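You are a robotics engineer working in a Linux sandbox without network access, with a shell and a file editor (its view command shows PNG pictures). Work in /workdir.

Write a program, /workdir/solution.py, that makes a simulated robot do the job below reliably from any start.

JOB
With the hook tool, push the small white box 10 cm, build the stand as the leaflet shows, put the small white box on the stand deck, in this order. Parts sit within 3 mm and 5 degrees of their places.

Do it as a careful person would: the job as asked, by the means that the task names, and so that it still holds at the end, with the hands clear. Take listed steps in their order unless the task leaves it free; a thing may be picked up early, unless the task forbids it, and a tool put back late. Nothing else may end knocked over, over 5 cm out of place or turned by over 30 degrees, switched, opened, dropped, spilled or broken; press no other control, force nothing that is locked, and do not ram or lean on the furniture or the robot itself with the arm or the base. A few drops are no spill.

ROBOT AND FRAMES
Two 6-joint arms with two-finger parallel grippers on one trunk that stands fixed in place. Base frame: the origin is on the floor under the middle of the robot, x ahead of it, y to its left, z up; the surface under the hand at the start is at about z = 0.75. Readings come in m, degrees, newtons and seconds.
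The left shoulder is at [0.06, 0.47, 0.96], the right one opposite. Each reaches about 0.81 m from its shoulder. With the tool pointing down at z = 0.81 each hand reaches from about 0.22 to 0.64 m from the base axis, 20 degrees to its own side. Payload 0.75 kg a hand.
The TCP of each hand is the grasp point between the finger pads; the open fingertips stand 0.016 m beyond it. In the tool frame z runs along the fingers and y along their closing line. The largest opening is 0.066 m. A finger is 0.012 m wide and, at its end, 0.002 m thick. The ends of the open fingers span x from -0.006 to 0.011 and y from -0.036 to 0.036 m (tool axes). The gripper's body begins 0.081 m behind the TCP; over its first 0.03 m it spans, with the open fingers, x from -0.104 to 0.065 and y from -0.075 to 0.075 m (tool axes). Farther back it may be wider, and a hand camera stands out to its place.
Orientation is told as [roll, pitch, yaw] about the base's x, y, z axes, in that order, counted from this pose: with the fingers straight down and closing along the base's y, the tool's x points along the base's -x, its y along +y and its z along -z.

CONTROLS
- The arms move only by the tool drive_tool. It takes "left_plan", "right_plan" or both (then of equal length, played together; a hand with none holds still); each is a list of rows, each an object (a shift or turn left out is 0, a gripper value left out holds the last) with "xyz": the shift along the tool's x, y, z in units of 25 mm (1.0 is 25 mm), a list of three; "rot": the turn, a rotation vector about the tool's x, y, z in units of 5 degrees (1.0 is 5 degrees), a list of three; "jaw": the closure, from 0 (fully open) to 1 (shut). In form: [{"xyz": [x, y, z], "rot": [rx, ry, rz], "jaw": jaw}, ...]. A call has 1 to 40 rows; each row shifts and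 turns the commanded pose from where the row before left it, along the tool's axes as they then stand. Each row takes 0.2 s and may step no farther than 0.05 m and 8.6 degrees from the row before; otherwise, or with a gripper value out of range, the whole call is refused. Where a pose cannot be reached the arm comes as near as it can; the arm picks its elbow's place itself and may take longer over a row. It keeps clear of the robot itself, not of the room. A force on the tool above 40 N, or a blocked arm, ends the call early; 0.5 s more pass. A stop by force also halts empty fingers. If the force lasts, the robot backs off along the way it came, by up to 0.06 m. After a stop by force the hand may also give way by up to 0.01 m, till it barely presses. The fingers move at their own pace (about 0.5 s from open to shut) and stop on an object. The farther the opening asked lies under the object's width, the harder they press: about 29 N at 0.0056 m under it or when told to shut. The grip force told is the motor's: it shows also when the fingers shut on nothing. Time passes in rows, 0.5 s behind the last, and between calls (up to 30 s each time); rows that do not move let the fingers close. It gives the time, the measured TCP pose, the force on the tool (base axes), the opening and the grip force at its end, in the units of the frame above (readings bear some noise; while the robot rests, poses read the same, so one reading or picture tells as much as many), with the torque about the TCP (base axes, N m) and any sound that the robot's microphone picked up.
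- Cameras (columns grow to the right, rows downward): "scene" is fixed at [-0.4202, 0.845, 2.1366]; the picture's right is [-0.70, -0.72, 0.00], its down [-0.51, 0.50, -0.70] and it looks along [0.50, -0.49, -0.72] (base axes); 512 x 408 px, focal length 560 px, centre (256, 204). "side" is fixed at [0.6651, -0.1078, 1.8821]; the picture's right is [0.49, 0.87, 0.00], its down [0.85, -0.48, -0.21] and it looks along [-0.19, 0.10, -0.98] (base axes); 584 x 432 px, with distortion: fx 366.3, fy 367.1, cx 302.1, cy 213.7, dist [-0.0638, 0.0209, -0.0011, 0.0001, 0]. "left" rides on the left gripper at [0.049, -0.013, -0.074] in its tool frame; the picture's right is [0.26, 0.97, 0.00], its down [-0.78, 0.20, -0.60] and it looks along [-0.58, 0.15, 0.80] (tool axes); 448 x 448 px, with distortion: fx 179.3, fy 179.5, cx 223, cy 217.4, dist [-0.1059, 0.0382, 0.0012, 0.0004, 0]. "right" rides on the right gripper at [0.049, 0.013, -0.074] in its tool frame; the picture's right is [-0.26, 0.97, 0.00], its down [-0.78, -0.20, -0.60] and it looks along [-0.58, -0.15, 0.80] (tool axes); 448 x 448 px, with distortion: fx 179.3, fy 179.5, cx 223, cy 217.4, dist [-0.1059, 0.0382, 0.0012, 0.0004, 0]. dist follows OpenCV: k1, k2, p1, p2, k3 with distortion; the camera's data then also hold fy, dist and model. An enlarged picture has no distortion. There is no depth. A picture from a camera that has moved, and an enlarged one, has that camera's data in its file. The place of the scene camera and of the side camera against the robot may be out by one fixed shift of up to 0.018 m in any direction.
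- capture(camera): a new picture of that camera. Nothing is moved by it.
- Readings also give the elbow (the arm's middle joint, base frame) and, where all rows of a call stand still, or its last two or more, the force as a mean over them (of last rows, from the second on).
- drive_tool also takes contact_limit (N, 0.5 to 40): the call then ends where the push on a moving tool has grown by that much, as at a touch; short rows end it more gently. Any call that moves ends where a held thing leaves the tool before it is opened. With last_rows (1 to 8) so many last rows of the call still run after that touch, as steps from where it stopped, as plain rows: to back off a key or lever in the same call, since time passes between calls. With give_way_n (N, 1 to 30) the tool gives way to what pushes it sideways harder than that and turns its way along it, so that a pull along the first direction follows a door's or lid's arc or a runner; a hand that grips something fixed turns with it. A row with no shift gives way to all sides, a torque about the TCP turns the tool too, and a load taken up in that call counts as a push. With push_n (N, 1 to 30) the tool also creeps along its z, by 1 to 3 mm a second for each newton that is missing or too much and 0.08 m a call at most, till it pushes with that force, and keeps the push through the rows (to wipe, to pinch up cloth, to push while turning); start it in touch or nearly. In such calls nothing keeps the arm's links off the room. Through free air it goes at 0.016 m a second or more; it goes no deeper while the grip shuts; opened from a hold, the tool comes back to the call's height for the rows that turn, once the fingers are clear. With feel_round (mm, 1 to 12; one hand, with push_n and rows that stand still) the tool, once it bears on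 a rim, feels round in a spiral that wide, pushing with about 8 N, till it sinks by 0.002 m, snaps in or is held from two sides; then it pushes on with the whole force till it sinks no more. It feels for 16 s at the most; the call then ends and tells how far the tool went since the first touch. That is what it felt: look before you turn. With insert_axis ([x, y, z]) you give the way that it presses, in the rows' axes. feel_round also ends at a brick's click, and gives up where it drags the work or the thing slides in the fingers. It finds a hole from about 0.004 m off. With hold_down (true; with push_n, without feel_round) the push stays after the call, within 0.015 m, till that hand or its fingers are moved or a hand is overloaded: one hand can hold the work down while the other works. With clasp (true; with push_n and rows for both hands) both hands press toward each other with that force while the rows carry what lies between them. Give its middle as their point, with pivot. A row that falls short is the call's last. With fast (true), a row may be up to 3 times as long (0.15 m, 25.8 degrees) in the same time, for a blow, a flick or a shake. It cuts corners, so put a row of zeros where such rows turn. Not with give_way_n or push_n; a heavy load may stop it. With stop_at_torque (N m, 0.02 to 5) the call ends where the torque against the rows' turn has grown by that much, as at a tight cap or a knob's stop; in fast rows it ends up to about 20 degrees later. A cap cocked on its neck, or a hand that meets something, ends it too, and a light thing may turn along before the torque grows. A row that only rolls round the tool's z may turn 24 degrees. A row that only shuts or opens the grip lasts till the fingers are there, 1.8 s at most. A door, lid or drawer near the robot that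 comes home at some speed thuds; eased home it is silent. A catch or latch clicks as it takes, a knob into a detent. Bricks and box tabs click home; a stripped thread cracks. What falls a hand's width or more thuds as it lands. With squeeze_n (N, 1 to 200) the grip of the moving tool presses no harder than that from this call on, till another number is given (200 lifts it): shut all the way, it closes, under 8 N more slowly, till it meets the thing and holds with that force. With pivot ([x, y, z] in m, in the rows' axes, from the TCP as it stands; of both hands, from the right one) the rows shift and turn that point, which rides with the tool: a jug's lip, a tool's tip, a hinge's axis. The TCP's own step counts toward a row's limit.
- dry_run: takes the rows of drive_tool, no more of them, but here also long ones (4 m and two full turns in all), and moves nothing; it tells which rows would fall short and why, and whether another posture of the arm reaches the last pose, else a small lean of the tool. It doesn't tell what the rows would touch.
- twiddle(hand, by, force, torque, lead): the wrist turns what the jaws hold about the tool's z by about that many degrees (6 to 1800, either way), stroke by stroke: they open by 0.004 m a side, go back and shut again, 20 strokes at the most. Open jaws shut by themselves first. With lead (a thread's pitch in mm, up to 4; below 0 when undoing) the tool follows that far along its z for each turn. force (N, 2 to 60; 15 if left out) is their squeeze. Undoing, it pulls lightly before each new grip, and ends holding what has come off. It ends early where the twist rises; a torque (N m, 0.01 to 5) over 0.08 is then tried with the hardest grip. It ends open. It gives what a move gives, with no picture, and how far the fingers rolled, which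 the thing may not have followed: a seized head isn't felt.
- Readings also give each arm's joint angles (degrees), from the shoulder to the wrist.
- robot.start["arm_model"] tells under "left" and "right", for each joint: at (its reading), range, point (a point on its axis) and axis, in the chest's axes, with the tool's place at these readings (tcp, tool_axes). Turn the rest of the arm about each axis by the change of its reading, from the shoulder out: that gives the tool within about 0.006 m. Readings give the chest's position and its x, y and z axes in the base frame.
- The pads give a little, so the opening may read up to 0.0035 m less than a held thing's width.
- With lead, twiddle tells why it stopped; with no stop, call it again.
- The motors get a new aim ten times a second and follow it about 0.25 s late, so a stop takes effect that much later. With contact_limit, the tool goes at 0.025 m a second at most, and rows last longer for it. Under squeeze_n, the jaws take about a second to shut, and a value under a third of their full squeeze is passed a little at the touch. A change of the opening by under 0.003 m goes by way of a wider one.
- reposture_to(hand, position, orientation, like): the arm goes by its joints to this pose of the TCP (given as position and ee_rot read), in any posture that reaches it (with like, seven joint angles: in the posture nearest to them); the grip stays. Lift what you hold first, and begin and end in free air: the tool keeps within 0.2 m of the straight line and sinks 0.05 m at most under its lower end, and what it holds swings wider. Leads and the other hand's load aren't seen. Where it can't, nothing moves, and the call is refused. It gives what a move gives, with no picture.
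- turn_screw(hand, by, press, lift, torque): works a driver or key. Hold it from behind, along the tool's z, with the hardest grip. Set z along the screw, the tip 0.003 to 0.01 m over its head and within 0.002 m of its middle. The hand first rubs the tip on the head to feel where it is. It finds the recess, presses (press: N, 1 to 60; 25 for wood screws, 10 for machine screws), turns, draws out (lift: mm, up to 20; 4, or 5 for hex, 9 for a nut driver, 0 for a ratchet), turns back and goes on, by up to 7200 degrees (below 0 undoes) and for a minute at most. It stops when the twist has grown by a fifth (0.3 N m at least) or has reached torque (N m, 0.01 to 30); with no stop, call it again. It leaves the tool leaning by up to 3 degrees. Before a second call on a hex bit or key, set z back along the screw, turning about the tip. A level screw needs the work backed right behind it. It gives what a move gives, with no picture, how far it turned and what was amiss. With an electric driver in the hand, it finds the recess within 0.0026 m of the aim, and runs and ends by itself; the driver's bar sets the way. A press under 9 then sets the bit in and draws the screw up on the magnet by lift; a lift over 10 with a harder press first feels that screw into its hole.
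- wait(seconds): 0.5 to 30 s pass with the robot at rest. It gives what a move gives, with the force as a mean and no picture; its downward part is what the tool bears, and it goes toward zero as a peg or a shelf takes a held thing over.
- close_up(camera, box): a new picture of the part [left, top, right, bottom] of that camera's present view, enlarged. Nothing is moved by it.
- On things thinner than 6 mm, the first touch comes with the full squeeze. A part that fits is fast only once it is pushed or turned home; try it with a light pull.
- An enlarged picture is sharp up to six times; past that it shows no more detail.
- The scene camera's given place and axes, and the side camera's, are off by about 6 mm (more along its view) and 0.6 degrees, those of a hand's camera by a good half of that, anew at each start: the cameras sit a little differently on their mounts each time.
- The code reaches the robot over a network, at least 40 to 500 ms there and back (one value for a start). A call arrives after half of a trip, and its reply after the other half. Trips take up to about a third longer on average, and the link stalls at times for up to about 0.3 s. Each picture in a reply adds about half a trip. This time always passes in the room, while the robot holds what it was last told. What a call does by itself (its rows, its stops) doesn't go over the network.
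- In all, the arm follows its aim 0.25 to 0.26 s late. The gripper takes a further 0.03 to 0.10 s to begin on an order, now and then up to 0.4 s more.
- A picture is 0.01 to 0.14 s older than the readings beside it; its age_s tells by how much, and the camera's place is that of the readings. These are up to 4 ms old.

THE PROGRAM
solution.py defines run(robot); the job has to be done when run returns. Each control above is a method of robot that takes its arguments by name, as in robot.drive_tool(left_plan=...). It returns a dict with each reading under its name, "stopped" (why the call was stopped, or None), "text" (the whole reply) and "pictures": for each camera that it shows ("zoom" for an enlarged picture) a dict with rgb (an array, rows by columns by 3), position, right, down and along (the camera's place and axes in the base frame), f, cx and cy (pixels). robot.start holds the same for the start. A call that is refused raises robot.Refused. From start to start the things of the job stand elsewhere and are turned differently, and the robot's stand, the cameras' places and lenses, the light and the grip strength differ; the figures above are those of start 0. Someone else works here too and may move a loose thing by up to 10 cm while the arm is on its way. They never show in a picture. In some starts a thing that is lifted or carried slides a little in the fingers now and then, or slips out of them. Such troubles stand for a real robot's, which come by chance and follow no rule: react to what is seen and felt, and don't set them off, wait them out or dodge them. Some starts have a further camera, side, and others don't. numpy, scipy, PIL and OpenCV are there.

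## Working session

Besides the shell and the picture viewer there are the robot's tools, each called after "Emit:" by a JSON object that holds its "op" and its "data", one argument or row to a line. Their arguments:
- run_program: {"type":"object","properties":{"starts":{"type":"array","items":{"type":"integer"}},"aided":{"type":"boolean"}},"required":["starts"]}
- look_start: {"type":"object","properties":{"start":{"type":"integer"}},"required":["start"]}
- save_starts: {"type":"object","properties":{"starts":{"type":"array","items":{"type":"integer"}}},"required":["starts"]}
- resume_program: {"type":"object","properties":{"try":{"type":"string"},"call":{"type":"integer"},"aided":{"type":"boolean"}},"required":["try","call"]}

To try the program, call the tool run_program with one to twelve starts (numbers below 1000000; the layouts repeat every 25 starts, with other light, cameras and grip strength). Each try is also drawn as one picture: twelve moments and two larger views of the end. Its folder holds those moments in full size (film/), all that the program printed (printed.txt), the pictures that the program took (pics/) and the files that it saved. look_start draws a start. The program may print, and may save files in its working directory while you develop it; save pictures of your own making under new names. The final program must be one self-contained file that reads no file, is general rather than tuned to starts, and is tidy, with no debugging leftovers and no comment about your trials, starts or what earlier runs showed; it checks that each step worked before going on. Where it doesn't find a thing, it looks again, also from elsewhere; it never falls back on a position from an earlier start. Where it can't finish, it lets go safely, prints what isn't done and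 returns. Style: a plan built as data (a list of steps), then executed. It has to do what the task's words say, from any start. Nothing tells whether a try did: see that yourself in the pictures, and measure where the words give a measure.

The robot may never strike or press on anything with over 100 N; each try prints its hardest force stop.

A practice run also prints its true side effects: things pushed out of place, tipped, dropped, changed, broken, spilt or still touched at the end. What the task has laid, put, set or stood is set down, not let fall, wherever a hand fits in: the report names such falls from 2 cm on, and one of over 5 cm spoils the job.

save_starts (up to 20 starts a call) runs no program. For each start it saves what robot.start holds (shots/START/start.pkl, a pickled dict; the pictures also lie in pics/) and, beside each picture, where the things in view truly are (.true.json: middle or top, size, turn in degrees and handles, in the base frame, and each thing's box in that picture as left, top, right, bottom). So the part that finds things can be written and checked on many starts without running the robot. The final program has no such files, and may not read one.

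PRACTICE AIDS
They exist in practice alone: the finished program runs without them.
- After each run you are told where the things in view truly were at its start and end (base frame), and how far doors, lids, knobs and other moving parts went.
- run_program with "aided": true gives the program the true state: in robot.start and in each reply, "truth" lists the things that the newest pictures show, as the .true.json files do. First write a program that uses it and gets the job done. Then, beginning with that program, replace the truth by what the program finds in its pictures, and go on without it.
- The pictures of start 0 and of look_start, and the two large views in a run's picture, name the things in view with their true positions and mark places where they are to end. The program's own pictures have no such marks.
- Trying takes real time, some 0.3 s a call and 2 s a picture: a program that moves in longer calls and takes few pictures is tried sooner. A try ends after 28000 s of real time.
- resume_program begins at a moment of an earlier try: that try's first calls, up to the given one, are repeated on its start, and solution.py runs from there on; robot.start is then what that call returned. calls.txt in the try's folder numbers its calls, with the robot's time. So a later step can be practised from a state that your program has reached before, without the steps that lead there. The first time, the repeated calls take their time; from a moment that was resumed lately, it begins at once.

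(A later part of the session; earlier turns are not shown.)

```bash
cd /workdir; cat src/60_* src/65_*
```

```text
# ---------------------------------------------------------------- the bench: free ways and looks

SURE, LIKELY = 0.62, 0.5
TRUNK = [block((0.06, -0.6, 0.775), (0.186, 0.6, 0.837))] + [upright((0.06, y), 0.8, 1.0, 0.09) for y in (-0.47, 0.47)]
SPOTS = [np.array([x, y, TABLE]) for x in (0.27, 0.5, 0.73) for y in (-0.5, -0.25, 0, 0.25, 0.5)]


class Bench:
    """The two arms and all that is known of the things on the table."""

    def __init__(self, robot):
        self.link = Link(robot)
        self.arms = self.left, self.right = Arm(self.link, "left"), Arm(self.link, "right")
        self.base = Thing("base", BASE, (0.45, 0.04), 2, knobs=knob_grips(SOCKETS, SOCKET_TOP - 0.004, 0.021))
        self.box = Thing("box", BOX, (0.66, 0.3), 4, RESTING, BOX_GRIPS, squeeze=11)
        self.hook = Thing("hook", HOOK, (0.7, 0.28), 1, LARGE, HOOK_GRIPS, 0.021)
        self.deck = Thing("deck", DECK, (0.48, -0.3), 1, LOOSE, DECK_GRIPS, 0.01,
                          knobs=knob_grips(PINS.values(), PIN_TOP + 0.001, 0.005))
        self.legs = [Thing("leg", LEG, (0.4, 0.4), ROUND, STANDING, rod_grips(0.047, 0.0166, 0.062), 0.005) for _ in SOCKETS]
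        self.posts = {colour: Thing(f"{colour} post", post_shape(colour), (0.32, -0.24), ROUND, STANDING,
                                    rod_grips(body - 0.004, 0.0148, body + 0.013), 0.002, colour=colour)
                      for colour, body in POST_BODIES.items()}
        self.trays = [Thing("tray", LEG_TRAY, (0.38, 0.38), 2), Thing("tray", TRAY, (0.38, -0.38), 2)]
        self.leaflet = Thing("leaflet", LEAFLET, (0.72, -0.24), 1, LARGE)
        self.things = [self.base, self.trays[0], *self.legs, self.box, self.hook,
                       self.leaflet, self.deck, self.trays[1], *self.posts.values()]
        self.push_origin = None

    @property
    def floor(self):
        """The height over which the hands travel; it lies higher while some thing could be anywhere."""
        return TABLE if all(thing.known for thing in self.things) else TABLE + 0.09

    @property
    def field(self):
        """Two corners of the part of the table that the job's things take up; beyond lie its edge and other gear."""
        points = np.vstack([cover(thing.shape, thing.home)[:, :2] for thing in self.things])
        return points.min(0) - (0, 0.02), points.max(0) + (0.08, 0.05)

    def other(self, arm):
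        return self.right if arm is self.left else self.left

    def holder(self, thing):
        return next((arm for arm in self.arms if arm.load is thing), None)

    def bodies(self, arm, apart=()):
        """What is in the way of an arm and of its camera."""
        other = self.other(arm)
        if other.load:
            other.load.pose = other.tool @ other.hold
        bodies = [(thing.shape, thing.pose) for thing in self.things
                  if thing.known and thing not in (arm.load, *apart) and not thing.stands_on(arm.load)]
        berth = [Balls(other.balls(other.joints) + (0, 0, 0, 0.025))] * (other not in apart)
        return bodies + [([solid], pose()) for solid in TRUNK + berth]

    def gaps(self, arm, path, apart=(), opening=None, floor=TABLE):
        """The gaps from an arm and its load to each body and to the table, at each set of joint angles."""
        balls = [arm.balls(joints, opening) for joints in path]
        if arm.load and arm.load not in apart:
            balls = [np.vstack([own, cover(arm.load.shape, arm.forward(joints) @ arm.hold)])
                     for own, joints in zip(balls, path)]
        balls = np.array(balls)
        return np.c_[gaps_to(balls, self.bodies(arm, apart)), (balls[..., 2] - balls[..., 3]).min(1) - floor]

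    def room(self, thing, frames, apart=()):
        """The gap from a thing to the nearest other thing or to the border of the field, at each of some poses."""
        bodies = [(other.shape, other.pose) for other in self.things
                  if other.known and other not in (thing, *apart) and not other.stands_on(thing)]
        balls = np.array([cover(thing.shape, frame) for frame in frames])
        gaps, (low, high) = gaps_to(balls, bodies + [(TRUNK, pose(0.01 * X))]), self.field
        return np.c_[gaps, balls[..., :2].mean(1) - low, high - balls[..., :2].max(1)].min(1)

    def route(self, arm, tool):
        """A path of the joints to a pose, as high over the things as it takes to clear them; None if there is none."""
        ends, routes = (arm.joints, arm.backward(tool)), []
        for height in (0, 0.87, 0.92, 0.97, 1.03, 1.12):
            corners = np.array([ends[0], *(arm.raised(joints, height) for joints in ends), ends[1]])
            marks = np.r_[0, np.cumsum(length(np.diff(corners, axis=0) * (1, 1, 0.8, 0.5, 0.5, 0.5)) + 1e-9)]
            gone = marks[-1] * eased(2 + int(marks[-1] / (2.8 * DEG if arm.load else 4.2 * DEG)))
            path = np.array([np.interp(gone, marks, column) for column in corners.T]).T
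            gaps = self.gaps(arm, path, floor=self.floor).min(1)
            wanted = np.minimum(0.03, min(gaps[0], gaps[-1], 0.02) - 0.003 + 0.1 * np.minimum(gone, marks[-1] - gone))
            routes.append(((gaps - wanted).min(), gaps.min(), path))
            if routes[-1][0] > 0:
                break
        _, gap, path = max(routes, key=lambda route: route[0])
        return path if gap > min(0.003, gaps[0] - 0.001) else None

    def go(self, arm, tool):
        path = self.route(arm, tool)
        if path is None:
            raise Failed(f"the {arm.side} arm has no free way")
        arm.trim = np.zeros(3)
        arm.follow(path)
        arm.anchor()

    def park(self, arm):
        """Take a hand out of the way, without tilting its load."""
        axes = turn(-arm.joints[0] * Z) @ arm.tool[:3, :3] if arm.load else attitude(0, 10 * DEG)
        rest = pose(np.array([0.36 if arm.load else 0.27, 0.46 * arm.sign, 1.04]) + HAND * axes[:, 2] * (1, 1, 0), axes)
        if length(arm.tool[:3, 3] - rest[:3, 3]) > 0.06:
            self.go(arm, rest)

    def viewpoints(self, arm, point, reach):
        """Joint angles at which the camera faces a point from a distance, with room round the hand."""
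        tools = []
        for yaw, tilt, roll in itertools.product(range(-90, 91, 30), range(-15, 61, 15), (-25, 0, 25)):
            axes = attitude(bearing(point - arm.shoulder) + yaw * DEG, tilt * DEG, roll * DEG)
            sight = arm.mount[:3, 3] + reach * unit(np.array([-0.15, 0.1 * arm.sign, 1]))
            tools.append(pose(point - axes @ sight, axes))
        views = [arm.backward(tool) for tool in tools if arm.leeway(tool) > 4 * DEG]
        gaps = self.gaps(arm, views, floor=self.floor).min(1) if views else []
        return [view for view, gap in zip(views, gaps) if gap > 0.025]

    def face(self, arm, points, reach, slant, apart, used):
        """Bring a camera to where it sees most of some points, from about a distance and a slant.

        It shuns the directions of the eyes in used, and adds its own. Tells whether there is such a place.
        """
        middle, bodies = points.mean(0), self.bodies(arm, apart)
        points = points[::1 + len(points) // 40]
        views = []
        for farther in (0, 0.06, 0.12, 0.2, 0.3, 0.4):
            if len(views) < 25:
                views += self.viewpoints(arm, middle, reach + farther)
        if not views:
            return False
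        tools = [arm.forward(view) for view in views]
        eyes = np.array([place(tool, arm.mount[:3, 3]) for tool in tools])
        costs = (abs(np.arccos(unit(eyes - middle)[:, 2]) - slant) + 2 * length(eyes - middle)
                 + 0.12 * length(views - arm.joints)
                 + sum(0.6 * (unit(eyes - middle) @ unit(eye - middle) > np.cos(25 * DEG)) for eye in used))
        blinds = finger_blinds(arm.opening)
        ranked = sorted(np.argsort(costs)[:25],
                        key=lambda k: costs[k] + 2.5 * hidden(points, eyes[k], bodies + [(blinds, tools[k])]).mean())
        for index in ranked:
            if self.route(arm, tools[index]) is not None:
                if length(views[index] - arm.joints) > 3 * DEG:
                    self.go(arm, tools[index])
                used.append(eyes[index])
                return True
        return False

    def sight(self, arm, thing, guess=None):
        """Fit a thing in an enlarged picture from where the arm stands; tells whether it is there."""
        guess = thing.pose if guess is None else guess
        picture = arm.picture(surround(thing.shape, guess, 0.015))
        held = [(arm.load.shape, arm.tool @ arm.hold)] if arm.load else []
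        found = thing.seen(guess, picture, self.bodies(arm, [thing]) + held)
        moved = length(place(found.pose, thing.centre) - place(guess, thing.centre))
        there = found.quality >= (SURE if moved > 0.003 or not thing.known else LIKELY)
        if there:
            thing.pose = found.pose
        return there

    def looker(self, point):
        """The free arm that is nearer to a point; the other one makes way, unless it has a load."""
        arm = min(self.arms, key=lambda arm: length(point - arm.shoulder) + 0.3 * length(point - arm.tool[:3, 3])
                  + bool(arm.load))
        if not self.other(arm).load:
            self.park(self.other(arm))
        return arm

    def view(self, thing, guess, used):
        """Go and see whether a thing is about at a pose."""
        arm = self.looker(place(guess, thing.centre))
        return (self.face(arm, cover(thing.shape, guess)[:, :3], 0.16 + thing.radius, thing.slant, [thing], used)
                and self.sight(arm, thing, guess))

    def seek(self, thing, spot, used):
        """Go and search round a spot; returns the poses at which a thing seems to be."""
        arm, span = self.looker(spot), 0.15
        ring = spot + span * np.array([heading(angle * DEG) for angle in range(0, 360, 30)])
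        if not self.face(arm, np.vstack([ring, (ring + spot) / 2]), 0.3 + thing.radius / 2, thing.slant, self.things, used):
            return []
        picture = arm.picture(np.vstack([ring + (ring - spot) * 4 * thing.radius, ring + thing.radius * Z]))
        bodies, poses = self.bodies(arm, [thing]), []
        twins = [body for body in bodies if body[0] is thing.shape]
        for stance in thing.stances:
            fits = [thing.seen(guess, picture, bodies, tries=1)
                    for guess in guesses(thing.shape, [stance], picture, spot, span, 8)
                    if all(distance(place(guess, thing.centre), *twin) > 0.005 for twin in twins)]
            fits.sort(key=lambda found: -found.quality)
            poses += [found.pose for found in fits[:1] if found.quality > (0.42 if thing.colour else 0.55)]
        return poses

    def confirm(self, thing):
        """See whether a thing is still about where it was: past a load, else from one or two sides."""
        used = []
        return thing.known and (any(self.sight(arm, thing) for arm in self.arms if arm.load)
                                or any(self.view(thing, thing.pose, used) for _ in range(2)))

    def look(self, thing):
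        """Bring a thing's pose up to date: look where it was, then round there, then all over the table."""
        if self.confirm(thing):
            return
        last, used = np.r_[thing.middle[:2], TABLE], []
        thing.lose()
        for arm in self.arms:
            if arm.load:
                self.park(arm)
        for spot in ([last] + sorted(SPOTS, key=lambda spot: length(spot - last))[:9]) * 2:
            if any(self.view(thing, guess, used[-1:]) for guess in self.seek(thing, spot, used)):
                return
        raise Failed(f"the {thing.name} is nowhere to be seen")


# ---------------------------------------------------------------- calibration

def adjust(bench, sightings):
    """Fit joint offsets, camera mounts and the base's place to sightings of the base; returns the misfit."""
    doubt = np.r_[0.05, 0.05, 0.2, np.tile([0.02, 0.01, 0.01] + [0.05] * 3 + [0.003] * 3 + [0.006] * 3, 2)]
    start = flat(*bench.base.pose[:2, 3], bearing(bench.base.pose[:, 0]))

    def residuals(x):
        x = x * doubt
        bench.base.pose = start @ flat(*x[:3], z=0)
        for arm, own in zip(bench.arms, x[3:].reshape(2, 12)):
            arm.offsets, arm.mount = own[:6], arm.nominal_mount @ twist(own[6:])
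        misses = [untwist(inverse(bench.base.pose) @ arm.forward(read + arm.offsets) @ arm.mount @ seen)
                  / (length(seen[:3, 3]) / 0.22) ** 2 for arm, read, seen in sightings]
        return (np.array(misses) / ([0.0003] * 3 + [0.002] * 3)).ravel(), 1.0

    x = solve(residuals, np.zeros(len(doubt)), (1e4, 1e4, 30, 8, 5))
    return np.sqrt(np.mean(residuals(x)[0] ** 2))


def sight_base(bench, arm, middle):
    """Fit the base in a new picture of an arm that may be some degrees out."""
    base = bench.base
    picture = arm.picture(middle + np.c_[SQUARE, [0] * 4] * (0.11 if base.known else 0.2))
    found = refit(BASE, base.pose, LOOSE, picture, base.pose) if base.known else Fit(None)
    if found.quality < 0.8:
        fits = [refit(BASE, guess, LOOSE, picture, guess) for guess in guesses(BASE, base.stances, picture, middle, 0.14, 3)]
        found = max(fits + [found], key=lambda found: found.quality)
    if found.quality < 0.7 or found.shown < 0.5:
        return None
    if base.known and found.pose[:3, 0] @ base.pose[:3, 0] < 0:
        found.pose = found.pose @ spin(np.pi)
    return picture, found.pose


def calibrate(bench):
    """Show the base to both cameras from many postures, and learn how far the readings are out."""
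    base, sightings = bench.base, []
    base.lose()
    for arm in bench.arms:
        arm.offsets, arm.mount = np.zeros(6), arm.nominal_mount
    spots = [base.middle] + [np.array([x, y, TABLE]) for x in (0.45, 0.3, 0.6) for y in (0.04, -0.2, 0.28)]
    for arm in (bench.right, bench.left):
        bench.park(bench.other(arm))
        visited, count = [], 0
        while count < 7:
            if len(visited) > 18:
                raise Failed(f"the {arm.side} camera doesn't find the base")
            middle = base.middle if base.known else spots[len(visited) % len(spots)]
            views = bench.viewpoints(arm, middle, 0.25 if count else 0.34)
            if count:
                view = max(views, key=lambda view: length((view - visited) * (3, 2, 2, 1, 1.5, 0.8)).min())
            else:
                view = min(views, key=lambda view: arm.forward(view)[2, 2] + 0.03 * length(view - arm.joints)
                           + sum(length(view - other) < 0.5 for other in visited))
            bench.go(arm, arm.forward(view))
            visited.append(view)
            seen = sight_base(bench, arm, middle)
            if seen:
                picture, base.pose = seen
                sightings.append((arm, arm.joints - arm.offsets, inverse(picture.camera) @ base.pose))
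                count += 1
                if adjust(bench, sightings) > 3:
                    raise Failed("the views of the base don't agree")
```

```bash
cd /workdir; cat src/70_*
```

```text
# ---------------------------------------------------------------- taking and putting

IN_HAND = (0.006, 0.0006, 0.006, 0.1, 0.2, 0.03)
SLIPS = ([pose(0.012 * way) for way in (Z, -Z, X, -X, Z - X / 2, 2 * Z - X)]
         + [pose(axes=turn(sign * angle * DEG * Y)) for angle in range(15, 91, 15) for sign in (1, -1)])
PECKS = 0.0012 * np.array([(0, 0, 0), (0, 0, 0), X, -X, Y, -Y, X + Y, -X - Y, X - Y, Y - X])


def approach(tool, grip):
    """The poses by which the open hand comes to a grip: above it, beside it and on it."""
    beside = tool @ pose(grip.entry * X)
    return beside @ pose(-0.045 * Z), beside, tool


def merits(bench, arm, paths, apart, opening):
    """How well an arm can pass through each of some equally long lists of poses; -inf where it can't."""
    leeways = np.array([min(map(arm.leeway, path)) for path in paths])
    result, open_ways = np.full(len(paths), -np.inf), np.flatnonzero(leeways > 0)
    if len(open_ways):
        joints = np.array([[arm.backward(tool) for tool in paths[index]] for index in open_ways])
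        gaps = bench.gaps(arm, joints.reshape(-1, 6), [*apart, bench.other(arm)], opening)
        gaps = gaps.reshape(*joints.shape[:2], -1).min(1)
        merit = (0.25 * np.log(np.minimum(leeways[open_ways] / (25 * DEG), 1)) - 40 * np.maximum(0.012 - gaps, 0).sum(1)
                 - abs(joints[:, -1]) @ (0, 0, 0, 0.1, 0, 0.04))
        result[open_ways] = np.where(gaps.min(1) > -0.001, merit, -np.inf)
    return result


def ways(bench, thing, frames):
    """For each arm and grip that can hold a thing at one of some poses: the merit and the best tool pose."""
    found = {}
    for arm, grip in itertools.product(bench.arms, thing.grips):
        tools = [frame @ turning @ grip.tool for frame in frames for turning in thing.spins]
        paths = [(shifted(tool, 0.03 * Z), *approach(tool, grip)) for tool in tools]
        merit = merits(bench, arm, paths, [thing], grip.opening) - grip.cost / 2
        if merit.max() > -np.inf:
            found[arm, grip] = merit.max(), tools[merit.argmax()]
    return found


def ease(bench, thing, frame, other, **changes):
    """How well a thing could be gripped at a pose, with the hands empty and another thing changed."""
    supposed = copy.copy(bench)
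    supposed.arms = supposed.left, supposed.right = [copy.copy(arm) for arm in bench.arms]
    supposed.left.load = supposed.right.load = None
    supposed.things = [replace(other, **changes) if each is other else each for each in bench.things]
    return max((merit for merit, _ in ways(supposed, thing, [frame]).values()), default=-np.inf)


def places(bench, thing, near, gap=0.012):
    """Poses at which a thing lies free, tilted as at the pose near; those that move it least come first."""
    middle, steps = place(near, thing.centre), [0.002 * k * abs(k) + 0.015 * k for k in range(-10, 11)]
    yaws = [0] if thing.fold == ROUND and near[2, 2] > 0.9 else np.arange(-180, 180, 12) * DEG
    moves = sorted(itertools.product(steps, steps, yaws), key=lambda move: length(move * np.r_[1, 1, thing.radius / 2]))
    for first in range(0, len(moves), 100):
        frames = [shifted(turned(near, yaw * Z, middle), (x, y, 0)) for x, y, yaw in moves[first:first + 100]]
        yield from itertools.compress(frames, bench.room(thing, frames) > gap)


def see_hold(bench, arm):
    """See how the load sits in the fingers, where it may have slid or swivelled; tells whether that is clear."""
    thing, pad, guess, bodies = arm.load, arm.tool @ pose(PAD), arm.tool @ arm.hold, bench.bodies(arm)
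    if not arm.holds:
        raise Failed(f"the {thing.name} has left the fingers")
    picture = arm.picture(surround(thing.shape, guess, 0.014))
    found = refit(thing.shape, guess, IN_HAND, picture, pad, bodies)
    for slip in SLIPS:
        if found.quality < 0.76:
            other = refit(thing.shape, pad @ slip @ inverse(pad) @ guess, IN_HAND, picture, pad, bodies, 1)
            if other.quality > found.quality + 0.08 and other.hits > 0.9 * found.hits:
                found = other
    if found.quality > 0.52:
        arm.hold = inverse(arm.tool) @ found.pose
    thing.pose = arm.tool @ arm.hold
    return found.quality > 0.52


def check_hold(bench, arm):
    if not see_hold(bench, arm):
        raise Failed(f"it isn't clear how the {arm.load.name} is held")


def take(bench, arm, thing, grip, tool):
    """Shut a hand on a thing, after a last look at it from close by."""
    hold = inverse(tool) @ thing.pose
    bench.park(bench.other(arm))
    arm.open_to(WIDEST)
    bench.go(arm, approach(tool, grip)[0])
    if not bench.sight(arm, thing):
        raise Failed(f"the {thing.name} isn't seen where it was")
    _, beside, tool = approach(thing.pose @ inverse(hold), grip)
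    arm.open_to(grip.opening)
    arm.glide(beside @ pose(-0.004 * Z), 0.006)
    arm.settle(beside, 0.001)
    if grip.entry:
        arm.nudge(tool)
    arm.load, arm.grip, arm.hold = thing, grip, shifted(hold, place(inverse(arm.tool), tool[:3, 3]) * (1, 0, 1))
    thing.rest_on(None)
    arm.shut(thing.squeeze)
    if not arm.holds:
        raise Failed(f"the fingers have missed the {thing.name}")


def lift(bench, arm):
    """Draw the load straight up out of its place."""
    arm.rise(0.03, 0.004)
    check_hold(bench, arm)


def release(arm):
    """Open the fingers and take them away from the load."""
    thing, grip = arm.load, arm.grip
    thing.pose = arm.tool @ arm.hold
    if not arm.holds:
        thing.lose()
    arm.load = None
    above, beside, _ = approach(arm.tool, grip)
    arm.open_to(grip.opening)
    if grip.entry:
        arm.glide(beside, 0.004)
    arm.glide(above, 0.006)
    arm.open_to(WIDEST)


def drag(bench, thing, shift):
    """Draw a thing over the table by its leading knob, raised a little and with a finger behind it."""
    tools, options, way = [thing.pose @ grip.tool for grip in thing.knobs], [], unit(shift)
    paths = [(*approach(tool, grip), shifted(tool, shift)) for tool, grip in zip(tools, thing.knobs)]
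    for arm in bench.arms:
        reach = merits(bench, arm, paths, [thing], thing.knobs[0].opening)
        options += [(merit - grip.cost + 10 * (tool[:3, 3] - thing.middle) @ way + 1.5 * (tool[:3, 1] @ way) ** 2,
                     arm, grip, tool) for merit, grip, tool in zip(reach, thing.knobs, tools)]
    merit, arm, grip, tool = max(options, key=lambda option: option[0])
    if merit == -np.inf:
        raise Failed(f"no hand can reach the {thing.name}")
    take(bench, arm, thing, grip, tool)
    start = arm.tool
    for step, pace in ((0.004 * Z, 0.002), (shift + 0.004 * Z, 0.005), (shift, 0.002)):
        arm.glide(shifted(start, step), pace)
    release(arm)


def fetch(bench, thing, goals):
    """Take up a thing so that it can be brought to one of some poses, if need be after setting it down elsewhere."""
    for _ in range(4):
        if bench.holder(thing):
            break
        bench.look(thing)
        stop, picks, puts = None, ways(bench, thing, [thing.pose]), ways(bench, thing, goals)
        if thing.knobs and not picks:
            homeward = min((arm.shoulder - thing.middle for arm in bench.arms), key=length)
            drag(bench, thing, 0.05 * heading(bearing(homeward)))
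            continue
        if not picks or not puts:
            raise Failed(f"no hand can reach the {thing.name}" + (" at its place" if picks else ""))
        if not picks.keys() & puts.keys():
            stop, puts = stopover(bench, thing, picks, puts)
        arm, grip = max(picks.keys() & puts.keys(), key=lambda key: picks[key][0] + puts[key][0])
        take(bench, arm, thing, grip, picks[arm, grip][1])
        lift(bench, arm)
        if stop is not None:
            lay(bench, arm, best_goal(bench, arm, [stop]))
    if not bench.holder(thing):
        raise Failed(f"the {thing.name} doesn't come to lie as it should")
    return bench.holder(thing)


def stopover(bench, thing, picks, puts):
    """A free place at which a thing can pass from one of some grips to one of some others, and the ways there."""
    for stop in itertools.islice(places(bench, thing, thing.pose), 0, 4000, 7):
        there = ways(bench, thing, [stop])
        if there.keys() & picks.keys() and any(there[key][0] > -1.3 for key in there.keys() & puts.keys()):
            return stop, there
    raise Failed(f"no grip takes the {thing.name} to its place")


def carry_merits(bench, arm, frames):
    """How well an arm can bring its load to each of some poses, and let go there."""
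    paths = [approach(frame @ inverse(arm.hold), arm.grip) for frame in frames]
    return merits(bench, arm, paths, [arm.load], arm.grip.opening)


def best_goal(bench, arm, goals):
    """The one of some poses, or of their turns that look alike, to which an arm brings its load best."""
    frames = [goal @ turning for goal in goals for turning in arm.load.spins]
    merit = carry_merits(bench, arm, frames)
    if merit.max() == -np.inf:
        raise Failed(f"the {arm.load.name} can't be brought to its place as it is held")
    return frames[merit.argmax()]


def lay(bench, arm, goal):
    """Set the load down at a pose."""
    bench.park(bench.other(arm))
    bench.go(arm, shifted(goal, 0.025 * Z) @ inverse(arm.hold))
    see_hold(bench, arm)
    tool = goal @ inverse(arm.hold)
    arm.glide(shifted(tool, 0.008 * Z), 0.004)
    with contextlib.suppress(Failed):
        arm.settle(shifted(tool, 0.005 * Z), 0.001)
    arm.glide(shifted(tool, -0.002 * Z), 0.002)
    release(arm)


def set_aside(bench, arm):
    """Set the load down where it came from, or else at a free place near by; a leg stands only in its tray."""
    thing = arm.load
    stances = thing.stances[1:] if thing.shape is LEG else thing.stances
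    spots = [places(bench, thing, flat(*arm.tool[:2, 3]) @ stance) for stance, _ in stances]
    home = [thing.home] * (thing.fold == ROUND)
    for frame in itertools.chain(home, *itertools.islice(zip(*spots), 0, 2000, 7)):
        if carry_merits(bench, arm, [frame @ turning for turning in thing.spins]).max() > -np.inf:
            return lay(bench, arm, best_goal(bench, arm, [frame]))
    raise Failed(f"there is no room for the {thing.name}")


def watch(bench, arm, thing):
    """See whether a thing is still about where it was; where the load hides it, the other hand goes to look."""
    seen = bench.confirm(thing)
    bench.park(bench.other(arm))
    return seen


def bring(bench, arm, target, plan):
    """Carry the load over a target, and see that this hasn't been moved meanwhile.

    plan gives the poses that the load is to take there; they are returned in the target's frame.
    """
    for wary in (True, True, False):
        known, frames = target.pose, plan()
        tool = frames[0] @ inverse(arm.hold)
        bench.park(bench.other(arm))
        bench.go(arm, arm.forward(arm.raised(arm.backward(tool), tool[2, 3] + 0.08)))
        check_hold(bench, arm)
        if not wary or watch(bench, arm, target) and length((target.pose - known)[:3, 3]) < 0.008:
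            return [inverse(known) @ frame for frame in frames]
        bench.park(arm)
        bench.look(target)


def sits(thing, home, play):
    """Whether a thing was last seen at a home on its support: 3 mm up or down and a play sideways at most."""
    balls = cover(thing.shape, thing.local)
    misses = min((balls - cover(thing.shape, home @ turning) for turning in thing.spins), key=np.linalg.norm)
    return abs(misses[:, 2]).max() < 0.003 and length(misses[:, :2]).max() < play


def check_seat(bench, arm, thing, support, home):
    """See that a thing that was just let go sits at a home on a support; in doubt, look again from farther off."""
    thing.rest_on(support)
    bench.sight(arm, support)
    if bench.sight(arm, thing) and sits(thing, home, 0.005):
        return
    thing.local = home
    for each in (support, thing):
        bench.look(each)
    thing.rest_on(support)
    if not sits(thing, home, 0.007):
        thing.rest_on(None)
        raise Failed(f"the {thing.name} doesn't sit at its place")


def seat(bench, thing, support, homes, depth, forces=()):
    """Put a part on at one of its homes on a support, where it sinks by a depth; press it with forces till it clicks."""
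    arm = fetch(bench, thing, [support.pose @ home for home in homes])
    home, = bring(bench, arm, support, lambda: [best_goal(bench, arm, [support.pose @ home for home in homes])])

    def tool(above, offset=0.0):
        return shifted(support.pose @ home, above * Z + offset) @ inverse(arm.hold)

    def height():
        return (arm.tool - tool(0))[2, 3]

    def peck(offset):
        """Try to put the part on at an offset; tells whether it went home."""
        arm.settle(tool(depth + 0.002, offset), 0.0006, place(arm.hold, feet))
        arm.glide(tool(depth - 0.006, offset), 0.002)
        if height() > depth - 0.003:
            return False
        arm.glide(tool(0, offset), 0.002)
        for force in forces:
            if not link.clicked and -0.004 < height() < (0.008 if force <= 4 else 0.003):
                arm.press(tool(0, offset), force, foot())
        return link.clicked if forces else height() < 0.003

    def foot():
        return (support.pose @ home)[:3, 3]

    link, feet = bench.link, np.c_[SOCKETS, [0] * 4] * (thing.fold != ROUND)
    link.clicked = False
    arm.glide(tool(depth + 0.025))
    for offset in PECKS:
        arm.glide(tool(depth + 0.008), 0.005)
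        arm.nudge(tool(depth + 0.006))
        if not watch(bench, arm, support):
            raise Failed(f"the {support.name} isn't seen where it was")
        check_hold(bench, arm)
        if peck(offset):
            break
    else:
        raise Failed(f"the {thing.name} doesn't go on")
    arm.press(shifted(arm.tool, -0.001 * Z), 2, foot())
    release(arm)
    if forces and not link.clicked:
        raise Failed(f"the {thing.name} has come loose again")
    check_seat(bench, arm, thing, support, home)
```

```bash
cd /workdir; cat src/80_* src/90_*; cat dev/build.py dev/ed.py dev/x8.py
```

```text
# ---------------------------------------------------------------- the steps of the job

PUSH, ELBOW_ROOM = 0.107, 0.21
AWAY = pose(9 * Z)
DECK_HOMES = [flat(0, 0, yaw, SOCKET_TOP - SPIGOT + SHOULDER) for yaw in (0, np.pi)]
CONTACTS = ([flat(0, y, yaw * DEG, 0) for y, yaw in ((0.135, 0), (0.11, 0), (0.135, 180))]
            + [flat(x, 0, yaw * DEG, 0) for x in (0.28, 0.385) for yaw in (90, -90)])


def survey(bench):
    """Find the things whose place isn't known."""
    for thing in bench.things:
        if not thing.known:
            bench.look(thing)
        if thing.home is None:
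            thing.home = thing.pose


def box_ease(bench, box_pose, hook_pose):
    return ease(bench, bench.box, box_pose, bench.hook, local=hook_pose)


def pushed(bench):
    return np.zeros(3) if bench.push_origin is None else bench.box.middle - bench.push_origin


def strokes(bench):
    """Ways to push the box the rest of its way: a merit and the hook's poses above, before, midway and after."""
    box, hook, found = bench.box, bench.hook, []
    middle = box.pose[:3, 3]
    gone, site = pushed(bench), bench.base.pose[:3, 3] + base_shift(bench)
    for skew in np.arange(0, 360, 15) * DEG:
        yaw = bearing(box.pose[:, 0]) + skew
        way, corner = heading(yaw), abs(np.sin(2 * skew))
        left = np.sqrt(max(0, (gone @ way) ** 2 - gone @ gone + PUSH ** 2)) - gone @ way
        track = [flat(*(middle + share * left * way)[:2], yaw) for share in (0.3, 0.6, 1)]
        gap = bench.room(box, track, [hook]).min() - 0.015 * corner
        if gap < 0.003:
            continue
        outward = min((track[-1][:3, 3] - arm.shoulder for arm in bench.arms), key=length)
        grips = max(box_ease(bench, shifted(track[-1], 0.012 * heading(bearing(outward))), AWAY), min(-3, 3 - 10 * length(outward)))
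        undone = max(0, PUSH - 0.005 - length((track[-1] - box.home)[:3, 3]))
        crowding = max(0, ELBOW_ROOM - length(track[-1][:3, 3] - site))
        merit = grips - 0.5 * corner + 20 * min(gap, 0.02) - 10 * (left + undone + crowding)
        for contact, lean, slope, height in itertools.product(CONTACTS, range(-24, 25, 8), (-12, 0, 12), (0.03, 0.04)):
            tilted = pose(axes=turn(slope * DEG * X) @ turn(lean * DEG * Y)) @ inverse(contact)
            touch = flat(*(middle - (BOX_SIDE / 2 + PIPE) * way)[:2], yaw, TABLE + height) @ tilted
            balls = cover(HOOK, touch)
            if (balls[:, 2] - balls[:, 3]).min() > TABLE + 0.004:
                back = -(0.018 + 0.014 * corner) * way
                found.append((merit - (abs(lean) + 2 * abs(slope)) / 150 - 10 * height,
                              [shifted(touch, shift) for shift in (back + 0.07 * Z, back, left / 2 * way, left * way)]))
    return found


def best_stroke(bench, holds):
    """The best of the ways to push, and the best of some holds for it; a hold has an arm, a pose and a merit."""
    options = strokes(bench)
    frames = [frame for _, stroke in options for frame in stroke]
    room = bench.room(bench.hook, frames, [bench.box]).reshape(-1, 4).min(1) if options else []
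    options = [(merit + 30 * min(gap, 0.02), stroke) for (merit, stroke), gap in zip(options, room) if gap > 0.004]
    best = (-np.inf, None, None)
    for key, (arm, hold, ease) in holds.items():
        paths = [[frame @ inverse(hold) for frame in stroke] for _, stroke in options]
        reach = merits(bench, arm, paths, [bench.hook, bench.box], 2 * PIPE)
        best = max([best] + [(ease + own + merit, key, stroke) for own, (merit, stroke) in zip(reach, options)],
                   key=lambda option: option[0])
    if best[1] is None:
        raise Failed("there is no free way to push the box")
    return best[1:]


def take_hook(bench):
    hook = bench.hook
    bench.look(hook)
    picks = ways(bench, hook, [hook.pose])
    holds = {(arm, grip): (arm, inverse(grip.tool), merit) for (arm, grip), (merit, _) in picks.items()}
    (arm, grip), _ = best_stroke(bench, holds)
    take(bench, arm, hook, grip, picks[arm, grip][1])
    lift(bench, arm)
    return arm


def push_box(bench):
    """Push the box till it has gone its way; the way counts anew if the box isn't where the hook left it."""
    box = bench.box
    for _ in range(5):
        expected = box.middle
        bench.look(box)
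        if length(box.middle - expected) > 0.04:
            bench.push_origin = None
        if length(pushed(bench)) > PUSH - 0.0035:
            box.home = box.pose
            return
        arm = bench.holder(bench.hook) or take_hook(bench)
        stroke = bring(bench, arm, box, lambda: best_stroke(bench, {arm: (arm, arm.hold, 0)})[1][1:])
        before, midway, after = (box.pose @ frame @ inverse(arm.hold) for frame in stroke)
        if bench.push_origin is None:
            bench.push_origin = box.middle
        arm.glide(shifted(before, 0.01 * Z))
        arm.settle(before, 0.002)
        arm.glide(after, 0.004)
        box.pose = shifted(box.pose, 2 * (after - midway)[:3, 3])
        arm.settle(after, 0.002)
        arm.glide(between(after, before, 0.015 / length((after - before)[:3, 3])))
        arm.rise(0.07)
    raise Failed("the box doesn't go far enough")


def lay_hook(bench):
    """Lay the hook down as near to its home as it leaves the box free to be gripped."""
    hook, box = bench.hook, bench.box
    enough = box_ease(bench, box.pose, AWAY) - 0.1
    if not bench.holder(hook) and box_ease(bench, box.pose, hook.pose) >= enough:
        return
    arm = fetch(bench, hook, [hook.pose])
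    for frame in places(bench, hook, hook.home):
        if carry_merits(bench, arm, [frame]) > -0.9 and box_ease(bench, box.pose, frame) >= enough:
            lay(bench, arm, frame)
            return bench.look(hook)
    raise Failed("there is no room for the hook")


def return_hook(bench):
    hook = bench.hook
    for _ in range(3):
        if not bench.holder(hook) and length(cover(HOOK, hook.pose) - cover(HOOK, hook.home)).max() < 0.035:
            return
        lay(bench, fetch(bench, hook, [hook.home]), hook.home)
        bench.look(hook)
    raise Failed("the hook isn't back at its place")


def farness(bench, point):
    return max(length((point - arm.shoulder)[:2]) for arm in bench.arms)


def base_track(bench, shift):
    """Poses through which the base may swing while it is drawn."""
    return [shifted(bench.base.pose, share * shift) @ spin(share * yaw * DEG)
            for share in np.linspace(0.2, 1, 5) for yaw in (-35, 0, 35)]


def small_things(bench):
    return [bench.box, *bench.posts.values()]


def base_shift(bench):
    """The shift that takes the base to a free place that both hands reach; zero if they reach it already."""
    base, nearest = bench.base, bench.field[0][0] + 0.05
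    limit, options = max(0.55, farness(bench, nearest * X) + 0.015), []
    if farness(bench, base.middle) < limit + 0.02:
        return np.zeros(3)
    for x, y in itertools.product(nearest + np.arange(0, 0.13, 0.015), np.arange(-0.075, 0.08, 0.015)):
        spot = np.array([x, y, TABLE])
        shift = spot - base.pose[:3, 3]
        if farness(bench, spot) < limit:
            options.append((12 * min(bench.room(base, base_track(bench, shift)).min(), 0.03) - 0.1 * length(shift)
                            + 1.5 * min(ELBOW_ROOM, *(length(thing.middle - spot) for thing in small_things(bench)))
                            - 4 * max(farness(bench, spot), 0.53), shift))
    return max(options, key=lambda option: option[0])[1]


def track_gap(bench, thing, frame, shift):
    return gaps_to(cover(thing.shape, frame), [(BASE, each) for each in base_track(bench, shift)]).min()


def hinders(bench, thing, shift):
    """Whether a thing is in the way of the base's shift or, with none, would be hard to grip beside the stand."""
    if shift.any():
        return track_gap(bench, thing, thing.pose, shift) < 0.005 and bool(ways(bench, thing, [thing.pose]))
    return ease(bench, thing, thing.pose, bench.base, shape=STAND) < ease(bench, thing, thing.pose, bench.base) - 0.4


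def move_away(bench, thing, shift):
    """Set a thing down at a free place that is clear of the base's way."""
    spots = (frame for frame in places(bench, thing, thing.home, 0.025)
             if track_gap(bench, thing, frame, shift) > 0.015 + thing.radius and ways(bench, thing, [frame]))
    stand = {"shape": STAND, "local": shifted(bench.base.pose, shift)}
    spot = max(itertools.islice(spots, 8), key=lambda frame: ease(bench, thing, frame, bench.base, **stand))
    arm = fetch(bench, thing, [spot])
    lay(bench, arm, best_goal(bench, arm, [spot]))
    bench.look(thing)
    thing.home = thing.pose


def draw_base(bench):
    """Draw the base by its leading socket to where both hands reach it, moving small things out of its way."""
    for _ in range(5):
        if base_shift(bench).any():
            bench.look(bench.base)
        shift = base_shift(bench)
        for thing in small_things(bench):
            if bench.holder(thing) or hinders(bench, thing, shift):
                move_away(bench, thing, shift)
        if not shift.any():
            return
        drag(bench, bench.base, shift)
        bench.look(bench.base)
    raise Failed("the base doesn't come within reach")


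def fit_leg(bench, index):
    """Press a leg into the free socket that is farthest away."""
    base = bench.base
    if not bench.holder(bench.legs[index]):
        draw_base(bench)
    taken = [leg.local[:2, 3] for leg in bench.legs if leg.support]
    homes = [pose((*at, SOCKET_TOP - SPIGOT)) for at in SOCKETS if all(length(other - at) > 0.02 for other in taken)]
    home = max(homes, key=lambda home: length((base.pose @ home)[:3, 3] - bench.left.shoulder))
    seat(bench, bench.legs[index], base, [home], SPIGOT, (4, 8, 12, 18))


def fit_deck(bench):
    seat(bench, bench.deck, bench.base, DECK_HOMES, LEG_TOP - SHOULDER)


def fit_post(bench, colour):
    home = pose((*PINS[colour], DECK_TOP))
    seat(bench, bench.posts[colour], bench.deck, [home], PIN_TOP - DECK_TOP, (2, 4, 6, 8, 11))


def check_deck(bench):
    """Put the deck on again if the work on it has raised it off the legs."""
    deck, used = bench.deck, []
    for _ in range(3 * (deck.support is bench.base)):
        if bench.view(deck, deck.pose, used) and sits(deck, DECK_HOMES[0], np.inf):
            return
    fit_deck(bench)


def put_box(bench):
    box, deck, middle = bench.box, bench.deck, pose((0, -0.004, DECK_TOP))
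    if not bench.holder(box):
        bench.look(box)
        if box_ease(bench, box.pose, AWAY) == -np.inf:
            bench.push_origin = None
            push_box(bench)
        lay_hook(bench)
    arm = fetch(bench, box, [deck.pose @ middle])
    home, = bring(bench, arm, deck, lambda: [best_goal(bench, arm, [deck.pose @ middle])])
    lay(bench, arm, deck.pose @ home)
    check_seat(bench, arm, box, deck, home)


def clear_hands(bench):
    for arm in bench.arms:
        bench.park(arm)


# ---------------------------------------------------------------- the plan

PLAN = [
    ("clear the hands", clear_hands),
    ("calibrate the arms", calibrate),
    ("find the things", survey),
    ("push the box with the hook", push_box),
    ("lay the hook down", lay_hook),
    ("draw the base within reach", draw_base),
    *[(f"press leg {index + 1} into the base", fit_leg, index) for index in range(len(SOCKETS))],
    ("put the deck on the legs", fit_deck),
    *[(f"press the {colour} post on its pin", fit_post, colour) for colour in PINS],
    ("see that the deck still sits", check_deck),
    ("put the box on the deck", put_box),
    ("put the hook back", return_hook),
    ("clear the hands", clear_hands),
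]


def recover(bench, afresh):
    """After a failure, bring the hands clear of the things; to start afresh, they also set down their loads."""
    for arm in bench.arms:
        arm.trim = np.zeros(3)
        if arm.load and (not arm.holds or arm.grip in arm.load.knobs):
            release(arm)
        elif arm.load:
            arm.rise(0.03, 0.004)
            if afresh:
                set_aside(bench, arm)
        elif bench.gaps(arm, [arm.joints], floor=bench.floor).min() < 0.015:
            arm.glide(arm.tool @ pose(-0.04 * Z), 0.006)
            arm.open_to(WIDEST)


def give_up(bench):
    """Lower each load till it all but touches, let go of it and clear the hands."""
    for arm in bench.arms:
        if arm.load:
            tools = [shifted(arm.tool, -drop * Z) for drop in np.arange(0, 0.5, 0.003)]
            touching = bench.gaps(arm, list(map(arm.backward, tools))).min(1) < 0.003
            arm.glide(tools[touching.argmax()], 0.004)
            release(arm)
    clear_hands(bench)


def attempt(bench, words, action, *arguments):
    """Do a step, trying again where it fails; tells whether it is done."""
    for failures in range(6):
        try:
            if failures and bench.base.home is not None:
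                survey(bench)
            action(bench, *arguments)
            return True
        except (Failed, ValueError) as trouble:
            print(f"Trying to {words}: {trouble}.")
        with contextlib.suppress(Failed, ValueError):
            recover(bench, afresh=failures % 2)
    return False


def run(robot):
    bench = Bench(robot)
    for index, step in enumerate(PLAN):
        if not attempt(bench, *step):
            attempt(bench, "let go", give_up)
            print("Not done:", "; ".join(words for words, *_ in PLAN[index:-1]))
            return
    print("Done.")
import sys,glob
s=''.join(open(f).read() for f in sorted(glob.glob('/workdir/src/*.py')))
for f in sys.argv[1:]: s+=open('/workdir/dev/'+f+'.py').read()
compile(s,'solution.py','exec'); open('/workdir/solution.py','w').write(s); print(len(s.split('\n')),'lines')
def sub(f,a,b):
    f='/workdir/src/'+f+'.py'; s=open(f).read(); assert s.count(a)==1,(f,a,s.count(a)); open(f,'w').write(s.replace(a,b))
def span(f,a,b,new):
    f='/workdir/src/'+f+'.py'; s=open(f).read(); i=s.index(a); j=s.index(b,i) if b else len(s); open(f,'w').write(s[:i]+new+s[j:])

# ---- development: set a leg and a post down lying, so that the job has to take them up from there
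def lay_flat(b,t):
    g=np.random.default_rng(int(abs(b.left.offsets[0])*1e7)+N())
    if not b.holder(t) and t.pose[2,2]<.5: return
    for k in range(400):
        at=t.home[:3,3]+np.r_[g.uniform(-.07,.07,2),0]*(1+k/200)
        on=any(abs(place(inverse(y.pose),at)[:2]/(.105,.12)).max()<1 for y in b.trays)*.004
        T=flat(*at[:2],g.uniform(-3.14,3.14),TABLE+on+.0105)@pose(axes=turn(90*DEG*Y))@pose(-t.centre)
        if b.room(t,[shifted(T,.004*Z)])[0]>.0045 and (b.holder(t) or ways(b,t,[T]).keys()&ways(b,t,[t.pose]).keys()): break
    a=fetch(b,t,[T]); lay(b,a,best_goal(b,a,[T])); print('## laid',t.name,show(T),on); t.lose(); b.look(t)
def flat_leg(b): lay_flat(b,b.legs[2])
def flat_post(b): lay_flat(b,list(b.posts.values())[int(abs(b.left.offsets[0])*1e7)%3])
PLAN.insert(8,('lay a leg flat',flat_leg)); PLAN.insert(12,('lay a post flat',flat_post))
```

```bash
cd /workdir; python dev/build.py; tail -5 solution.py; grep -n "open(" solution.py; wc -l /tmp/z1; grep -v " ok " /tmp/z1 | cut -c1-420; pgrep -af "fuzz.py"; grep -E "^14[3-6]" /tmp/z1 | cut -c1-300; cat dev/fuzz.py
```

```text
1882 lines
        if not attempt(bench, *step):
            attempt(bench, "let go", give_up)
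            print("Not done:", "; ".join(words for words, *_ in PLAN[index:-1]))
            return
    print("Done.")
63 /tmp/z1
114 FAILED press leg 1 into the base 178s rows 501 hook:l47/10>5 base:l39/20>15 leg:l0/30 [SLIP leg far.]>32 [the left arm has no free way.]
134 FAILED put the hook back 60s rows 2301 hook:l36/12 [there is no room for the hook.]>25 hook:l37/22>5 [MOVED.] base:l108/10>17 leg:l0/30>23 leg:l0/32>26 leg:l1/25>31 leg:l1/24>28 deck:r7/26>32 red :r1/25>35 gree:r0/26>25 blue:r6/19>18 blue:r5/22>16 box:l0/6 [SLIP box.]>8 box:l0/10>28 [no hand can reach the hook.]
140 FAILED press leg 1 into the base 77s rows 694 hook:l46/15>10 base:l90/10>28 gree:r1/33>26 leg:l0/27 [SLIP leg.]>28 [no hand can reach the leg.]
153 FAILED press the blue post on its pin 67s rows 1658 hook:l41/14>6 base:l108/26>14 leg:l0/30>21 leg:l0/30>24 leg:l0/25>25 leg:l1/25>30 deck:r7/27>30 red :r0/27>28 gree:r0/26>26 blue:r6/19 [SLIP blue post far.]>24 [no hand can reach the blue post.]
6099 xargs -n 4 -P 2 python dev/fuzz.py
"""Kinematic-only runs on mixed, jittered layouts with random upsets."""
import sys,os,warnings; warnings.simplefilter("ignore"); sys.path.insert(0,"/workdir/dev")
import lib; from lib import *
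import fake; from fake import make,paint,desc
import traceback
def offset(b): 
    m=(b.trays[0].pose[:3,3]-(.372,.418,0)); return np.r_[np.round(m[0]/.05)*.05,np.round(m[1]/.05)*.05,0]
def gap(b,t,T,apart=()):
    return gaps_to(cover(t.shape,T),[(o.shape,o.pose) for o in b.things if o.known and o is not t and o not in apart and not o.stands_on(t) and not b.holder(o)]+[(TRUNK,pose())]).min()
def layout(seed):
    g=np.random.default_rng(seed); U=lambda a:g.uniform(-a,a)
    if seed<100: return make(seed%25),g
    while True:
        A=g.choice([0,1,3,11,16]) if g.random()<.25 else g.integers(25); b,r=make(int(A)),make(int(g.choice([i for i in range(25) if i not in(9,20,24)])))
        d=offset(b)-offset(r)
        for x,y in zip([b.trays[1],b.deck,*b.posts.values()],[r.trays[1],r.deck,*r.posts.values()]): x.pose=shifted(y.pose,d)
        b.base.pose=flat(*(offset(b)+(g.uniform(.39,.485),g.uniform(-.1,.18),0))[:2],U(np.pi))
        jit=lambda t,a,w:setattr(t,'pose',shifted(turned(t.pose,U(w*DEG)*Z,t.middle),(U(a),U(a),0)))
        jit(b.hook,.02,5); jit(b.box,.025,25)
        if b.deck.pose[2,2]>.9995: jit(b.deck,.01,180)
        else: b.deck.pose=shifted(b.deck.pose@spin(U(np.pi)),.002*Z)
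        for c in('green','blue'):
            p=b.posts[c]
            if p.pose[2,3]<.752: jit(p,.04,180)
            if g.random()<.04 and p.pose[2,2]>.9: p.pose=flat(*p.middle[:2],U(np.pi),p.pose[2,3]+.008)@pose(axes=turn(90*DEG*Y))@pose(-p.centre)
        ok=all(gap(b,t,t.pose)>.008 for t in(b.base,b.box,b.hook)) and all(gap(b,p,shifted(p.pose,.006*Z))>.002 for p in b.posts.values()) and gap(b,b.deck,b.deck.pose,b.trays)>.003
        if ok: break
    for t in b.things: t.home=t.pose
    return b,g
O={k:getattr(lib,k) for k in('take','release','best_stroke','drag','lift')}; O['look']=Bench.look; O['settle']=Arm.settle
def one(seed):
    b,g=layout(seed); U=lambda a:g.uniform(-a,a); im=np.full((240,380,3),255,np.uint8); paint(im,b,b.things,(200,200,200)); out=[]; t0=time.time(); TRUE={}
    ev=dict(move=g.random()<.3,slip=g.choice([b.box,b.box,b.legs[0],b.legs[2],b.legs[3],b.deck,*b.posts.values()]) if g.random()<float(os.environ.get('SLIP',.5)) else None)
    def tk(b,a,t,gr,tool):
        if t is b.base and ev['move'] and g.random()<.7:
            for _ in range(50):
                T=shifted(t.pose,g.uniform(.06,.1)*heading(U(np.pi)))
                if gap(b,t,T)>.01: ev['move']=False; TRUE[t]=T; t.lose(); paint(im,b,[(t.shape,T)],(0,200,255)); raise Failed('MOVED')
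        O['take'](b,a,t,gr,tool); out.append('%s:%s/%d'%(t.name[:4],desc(a,gr),a.leeway(a.tool)/DEG))
    def rl(a): out[-1]+='>%d'%(a.leeway(a.tool)/DEG); O['release'](a)
    def bs(b,h):
        r=O['best_stroke'](b,h)
        if len(h)==1 and b.holder(b.hook): s=r[1]; paint(im,b,[(HOOK,s[1])],(255,180,120)); b.next=flat(*b.box.pose[:2,3],bearing(unit((s[3]-s[1])[:3,3]))+U(3*DEG))
        return r
    def st(a,*k):
        O['settle'](a,*k)
        if getattr(b,'next',None) is not None: b.box.pose=b.next; b.next=None
    def dr(b,t,shift):
        knob=[]; f=lib.release
        lib.release=lambda a:(knob.append(place(a.tool,PAD)),f(a))
        try: O['drag'](b,t,shift)
        finally: lib.release=f
        a=wrap(bearing(shift)-bearing(knob[0]-t.middle)); t.pose=turned(t.pose,a*min(1,length(shift)/.1)*g.uniform(.3,1)*Z,knob[0])
    def lf(b,a):
        t=a.load; was=t.pose; O['lift'](b,a)
        if t is ev['slip']:
            ev['slip']=None; far=g.random()<.3
            for k in range(500):
                at=place(was,t.centre)+(U(.03+k*2e-4),U(.03+k*2e-4),0)+far*g.random()*(b.base.middle-t.middle)
                on=any(abs(place(inverse(y.pose),at)[:2]/(.105,.12)).max()<1 for y in b.trays)*.004
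                T=flat(*at[:2],U(np.pi),TABLE+on+.009)@pose(axes=turn(90*DEG*Y))@pose(-t.centre) if t.fold==ROUND else flat(*at[:2],bearing(was[:,0])+U(.6),TABLE+(on and .012 if t is b.deck else on))
                if gap(b,t,shifted(T,.002*Z),b.trays*(t is b.deck))>0: break
            TRUE[t]=T; paint(im,b,[(t.shape,T)],(0,200,255)); b.link.readings[a.side+'_grip_width']=0; raise Failed('SLIP '+t.name+' far'*far)
    def lk(b,t):
        if t in TRUE: t.support=None; t.pose=TRUE.pop(t)
        O['look'](b,t)
    lib.take,lib.release,lib.best_stroke,Arm.settle,lib.drag,lib.lift,Bench.look=tk,rl,bs,st,dr,lf,lk
    def pr(s,*a):
        s='['+s.split(': ')[-1]+']'
        if out[-1:]!=[s]: out.append(s)
    lib.print=pr; res='ok'
    try:
        for step in PLAN[:1]+PLAN[3:]:
            if not attempt(b,*step): res='FAILED '+step[0]; break
            if step[1] is push_box: paint(im,b,[b.box],(0,0,255))
            if step[1] is lay_hook: paint(im,b,[b.hook],(0,160,0))
            if step[1] is draw_base: paint(im,b,[b.base],(0,0,0)); paint(im,b,b.posts.values(),(255,0,255)); paint(im,b,[b.box],(0,0,140))
    except Exception: res='CRASH '+traceback.format_exc()[-400:]
    if res!='ok': pickle.dump([(t.local,b.things.index(t.support) if t.support else None,t.home) for t in b.things],open('/tmp/fz/%d.pkl'%seed,'wb'))
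    print(seed,res,'%.0fs rows %d'%(time.time()-t0,b.link.robot.rows),' '.join(out),flush=True); cv2.putText(im,'%d %s'%(seed,res[:30]),(5,20),0,.5,(0,0,0)); cv2.imwrite('/tmp/fz/%d.png'%seed,im)
    return b
def state(seed):
    b=make(0)
    for t,(l,s,h) in zip(b.things,pickle.load(open('/tmp/fz/%d.pkl'%seed,'rb'))): t.local,t.support,t.home=l,None if s is None else b.things[s],h
    clear_hands(b); return b
if __name__=='__main__':
    os.makedirs('/tmp/fz',exist_ok=True)
    for s in map(int,sys.argv[1:]): one(s)
```

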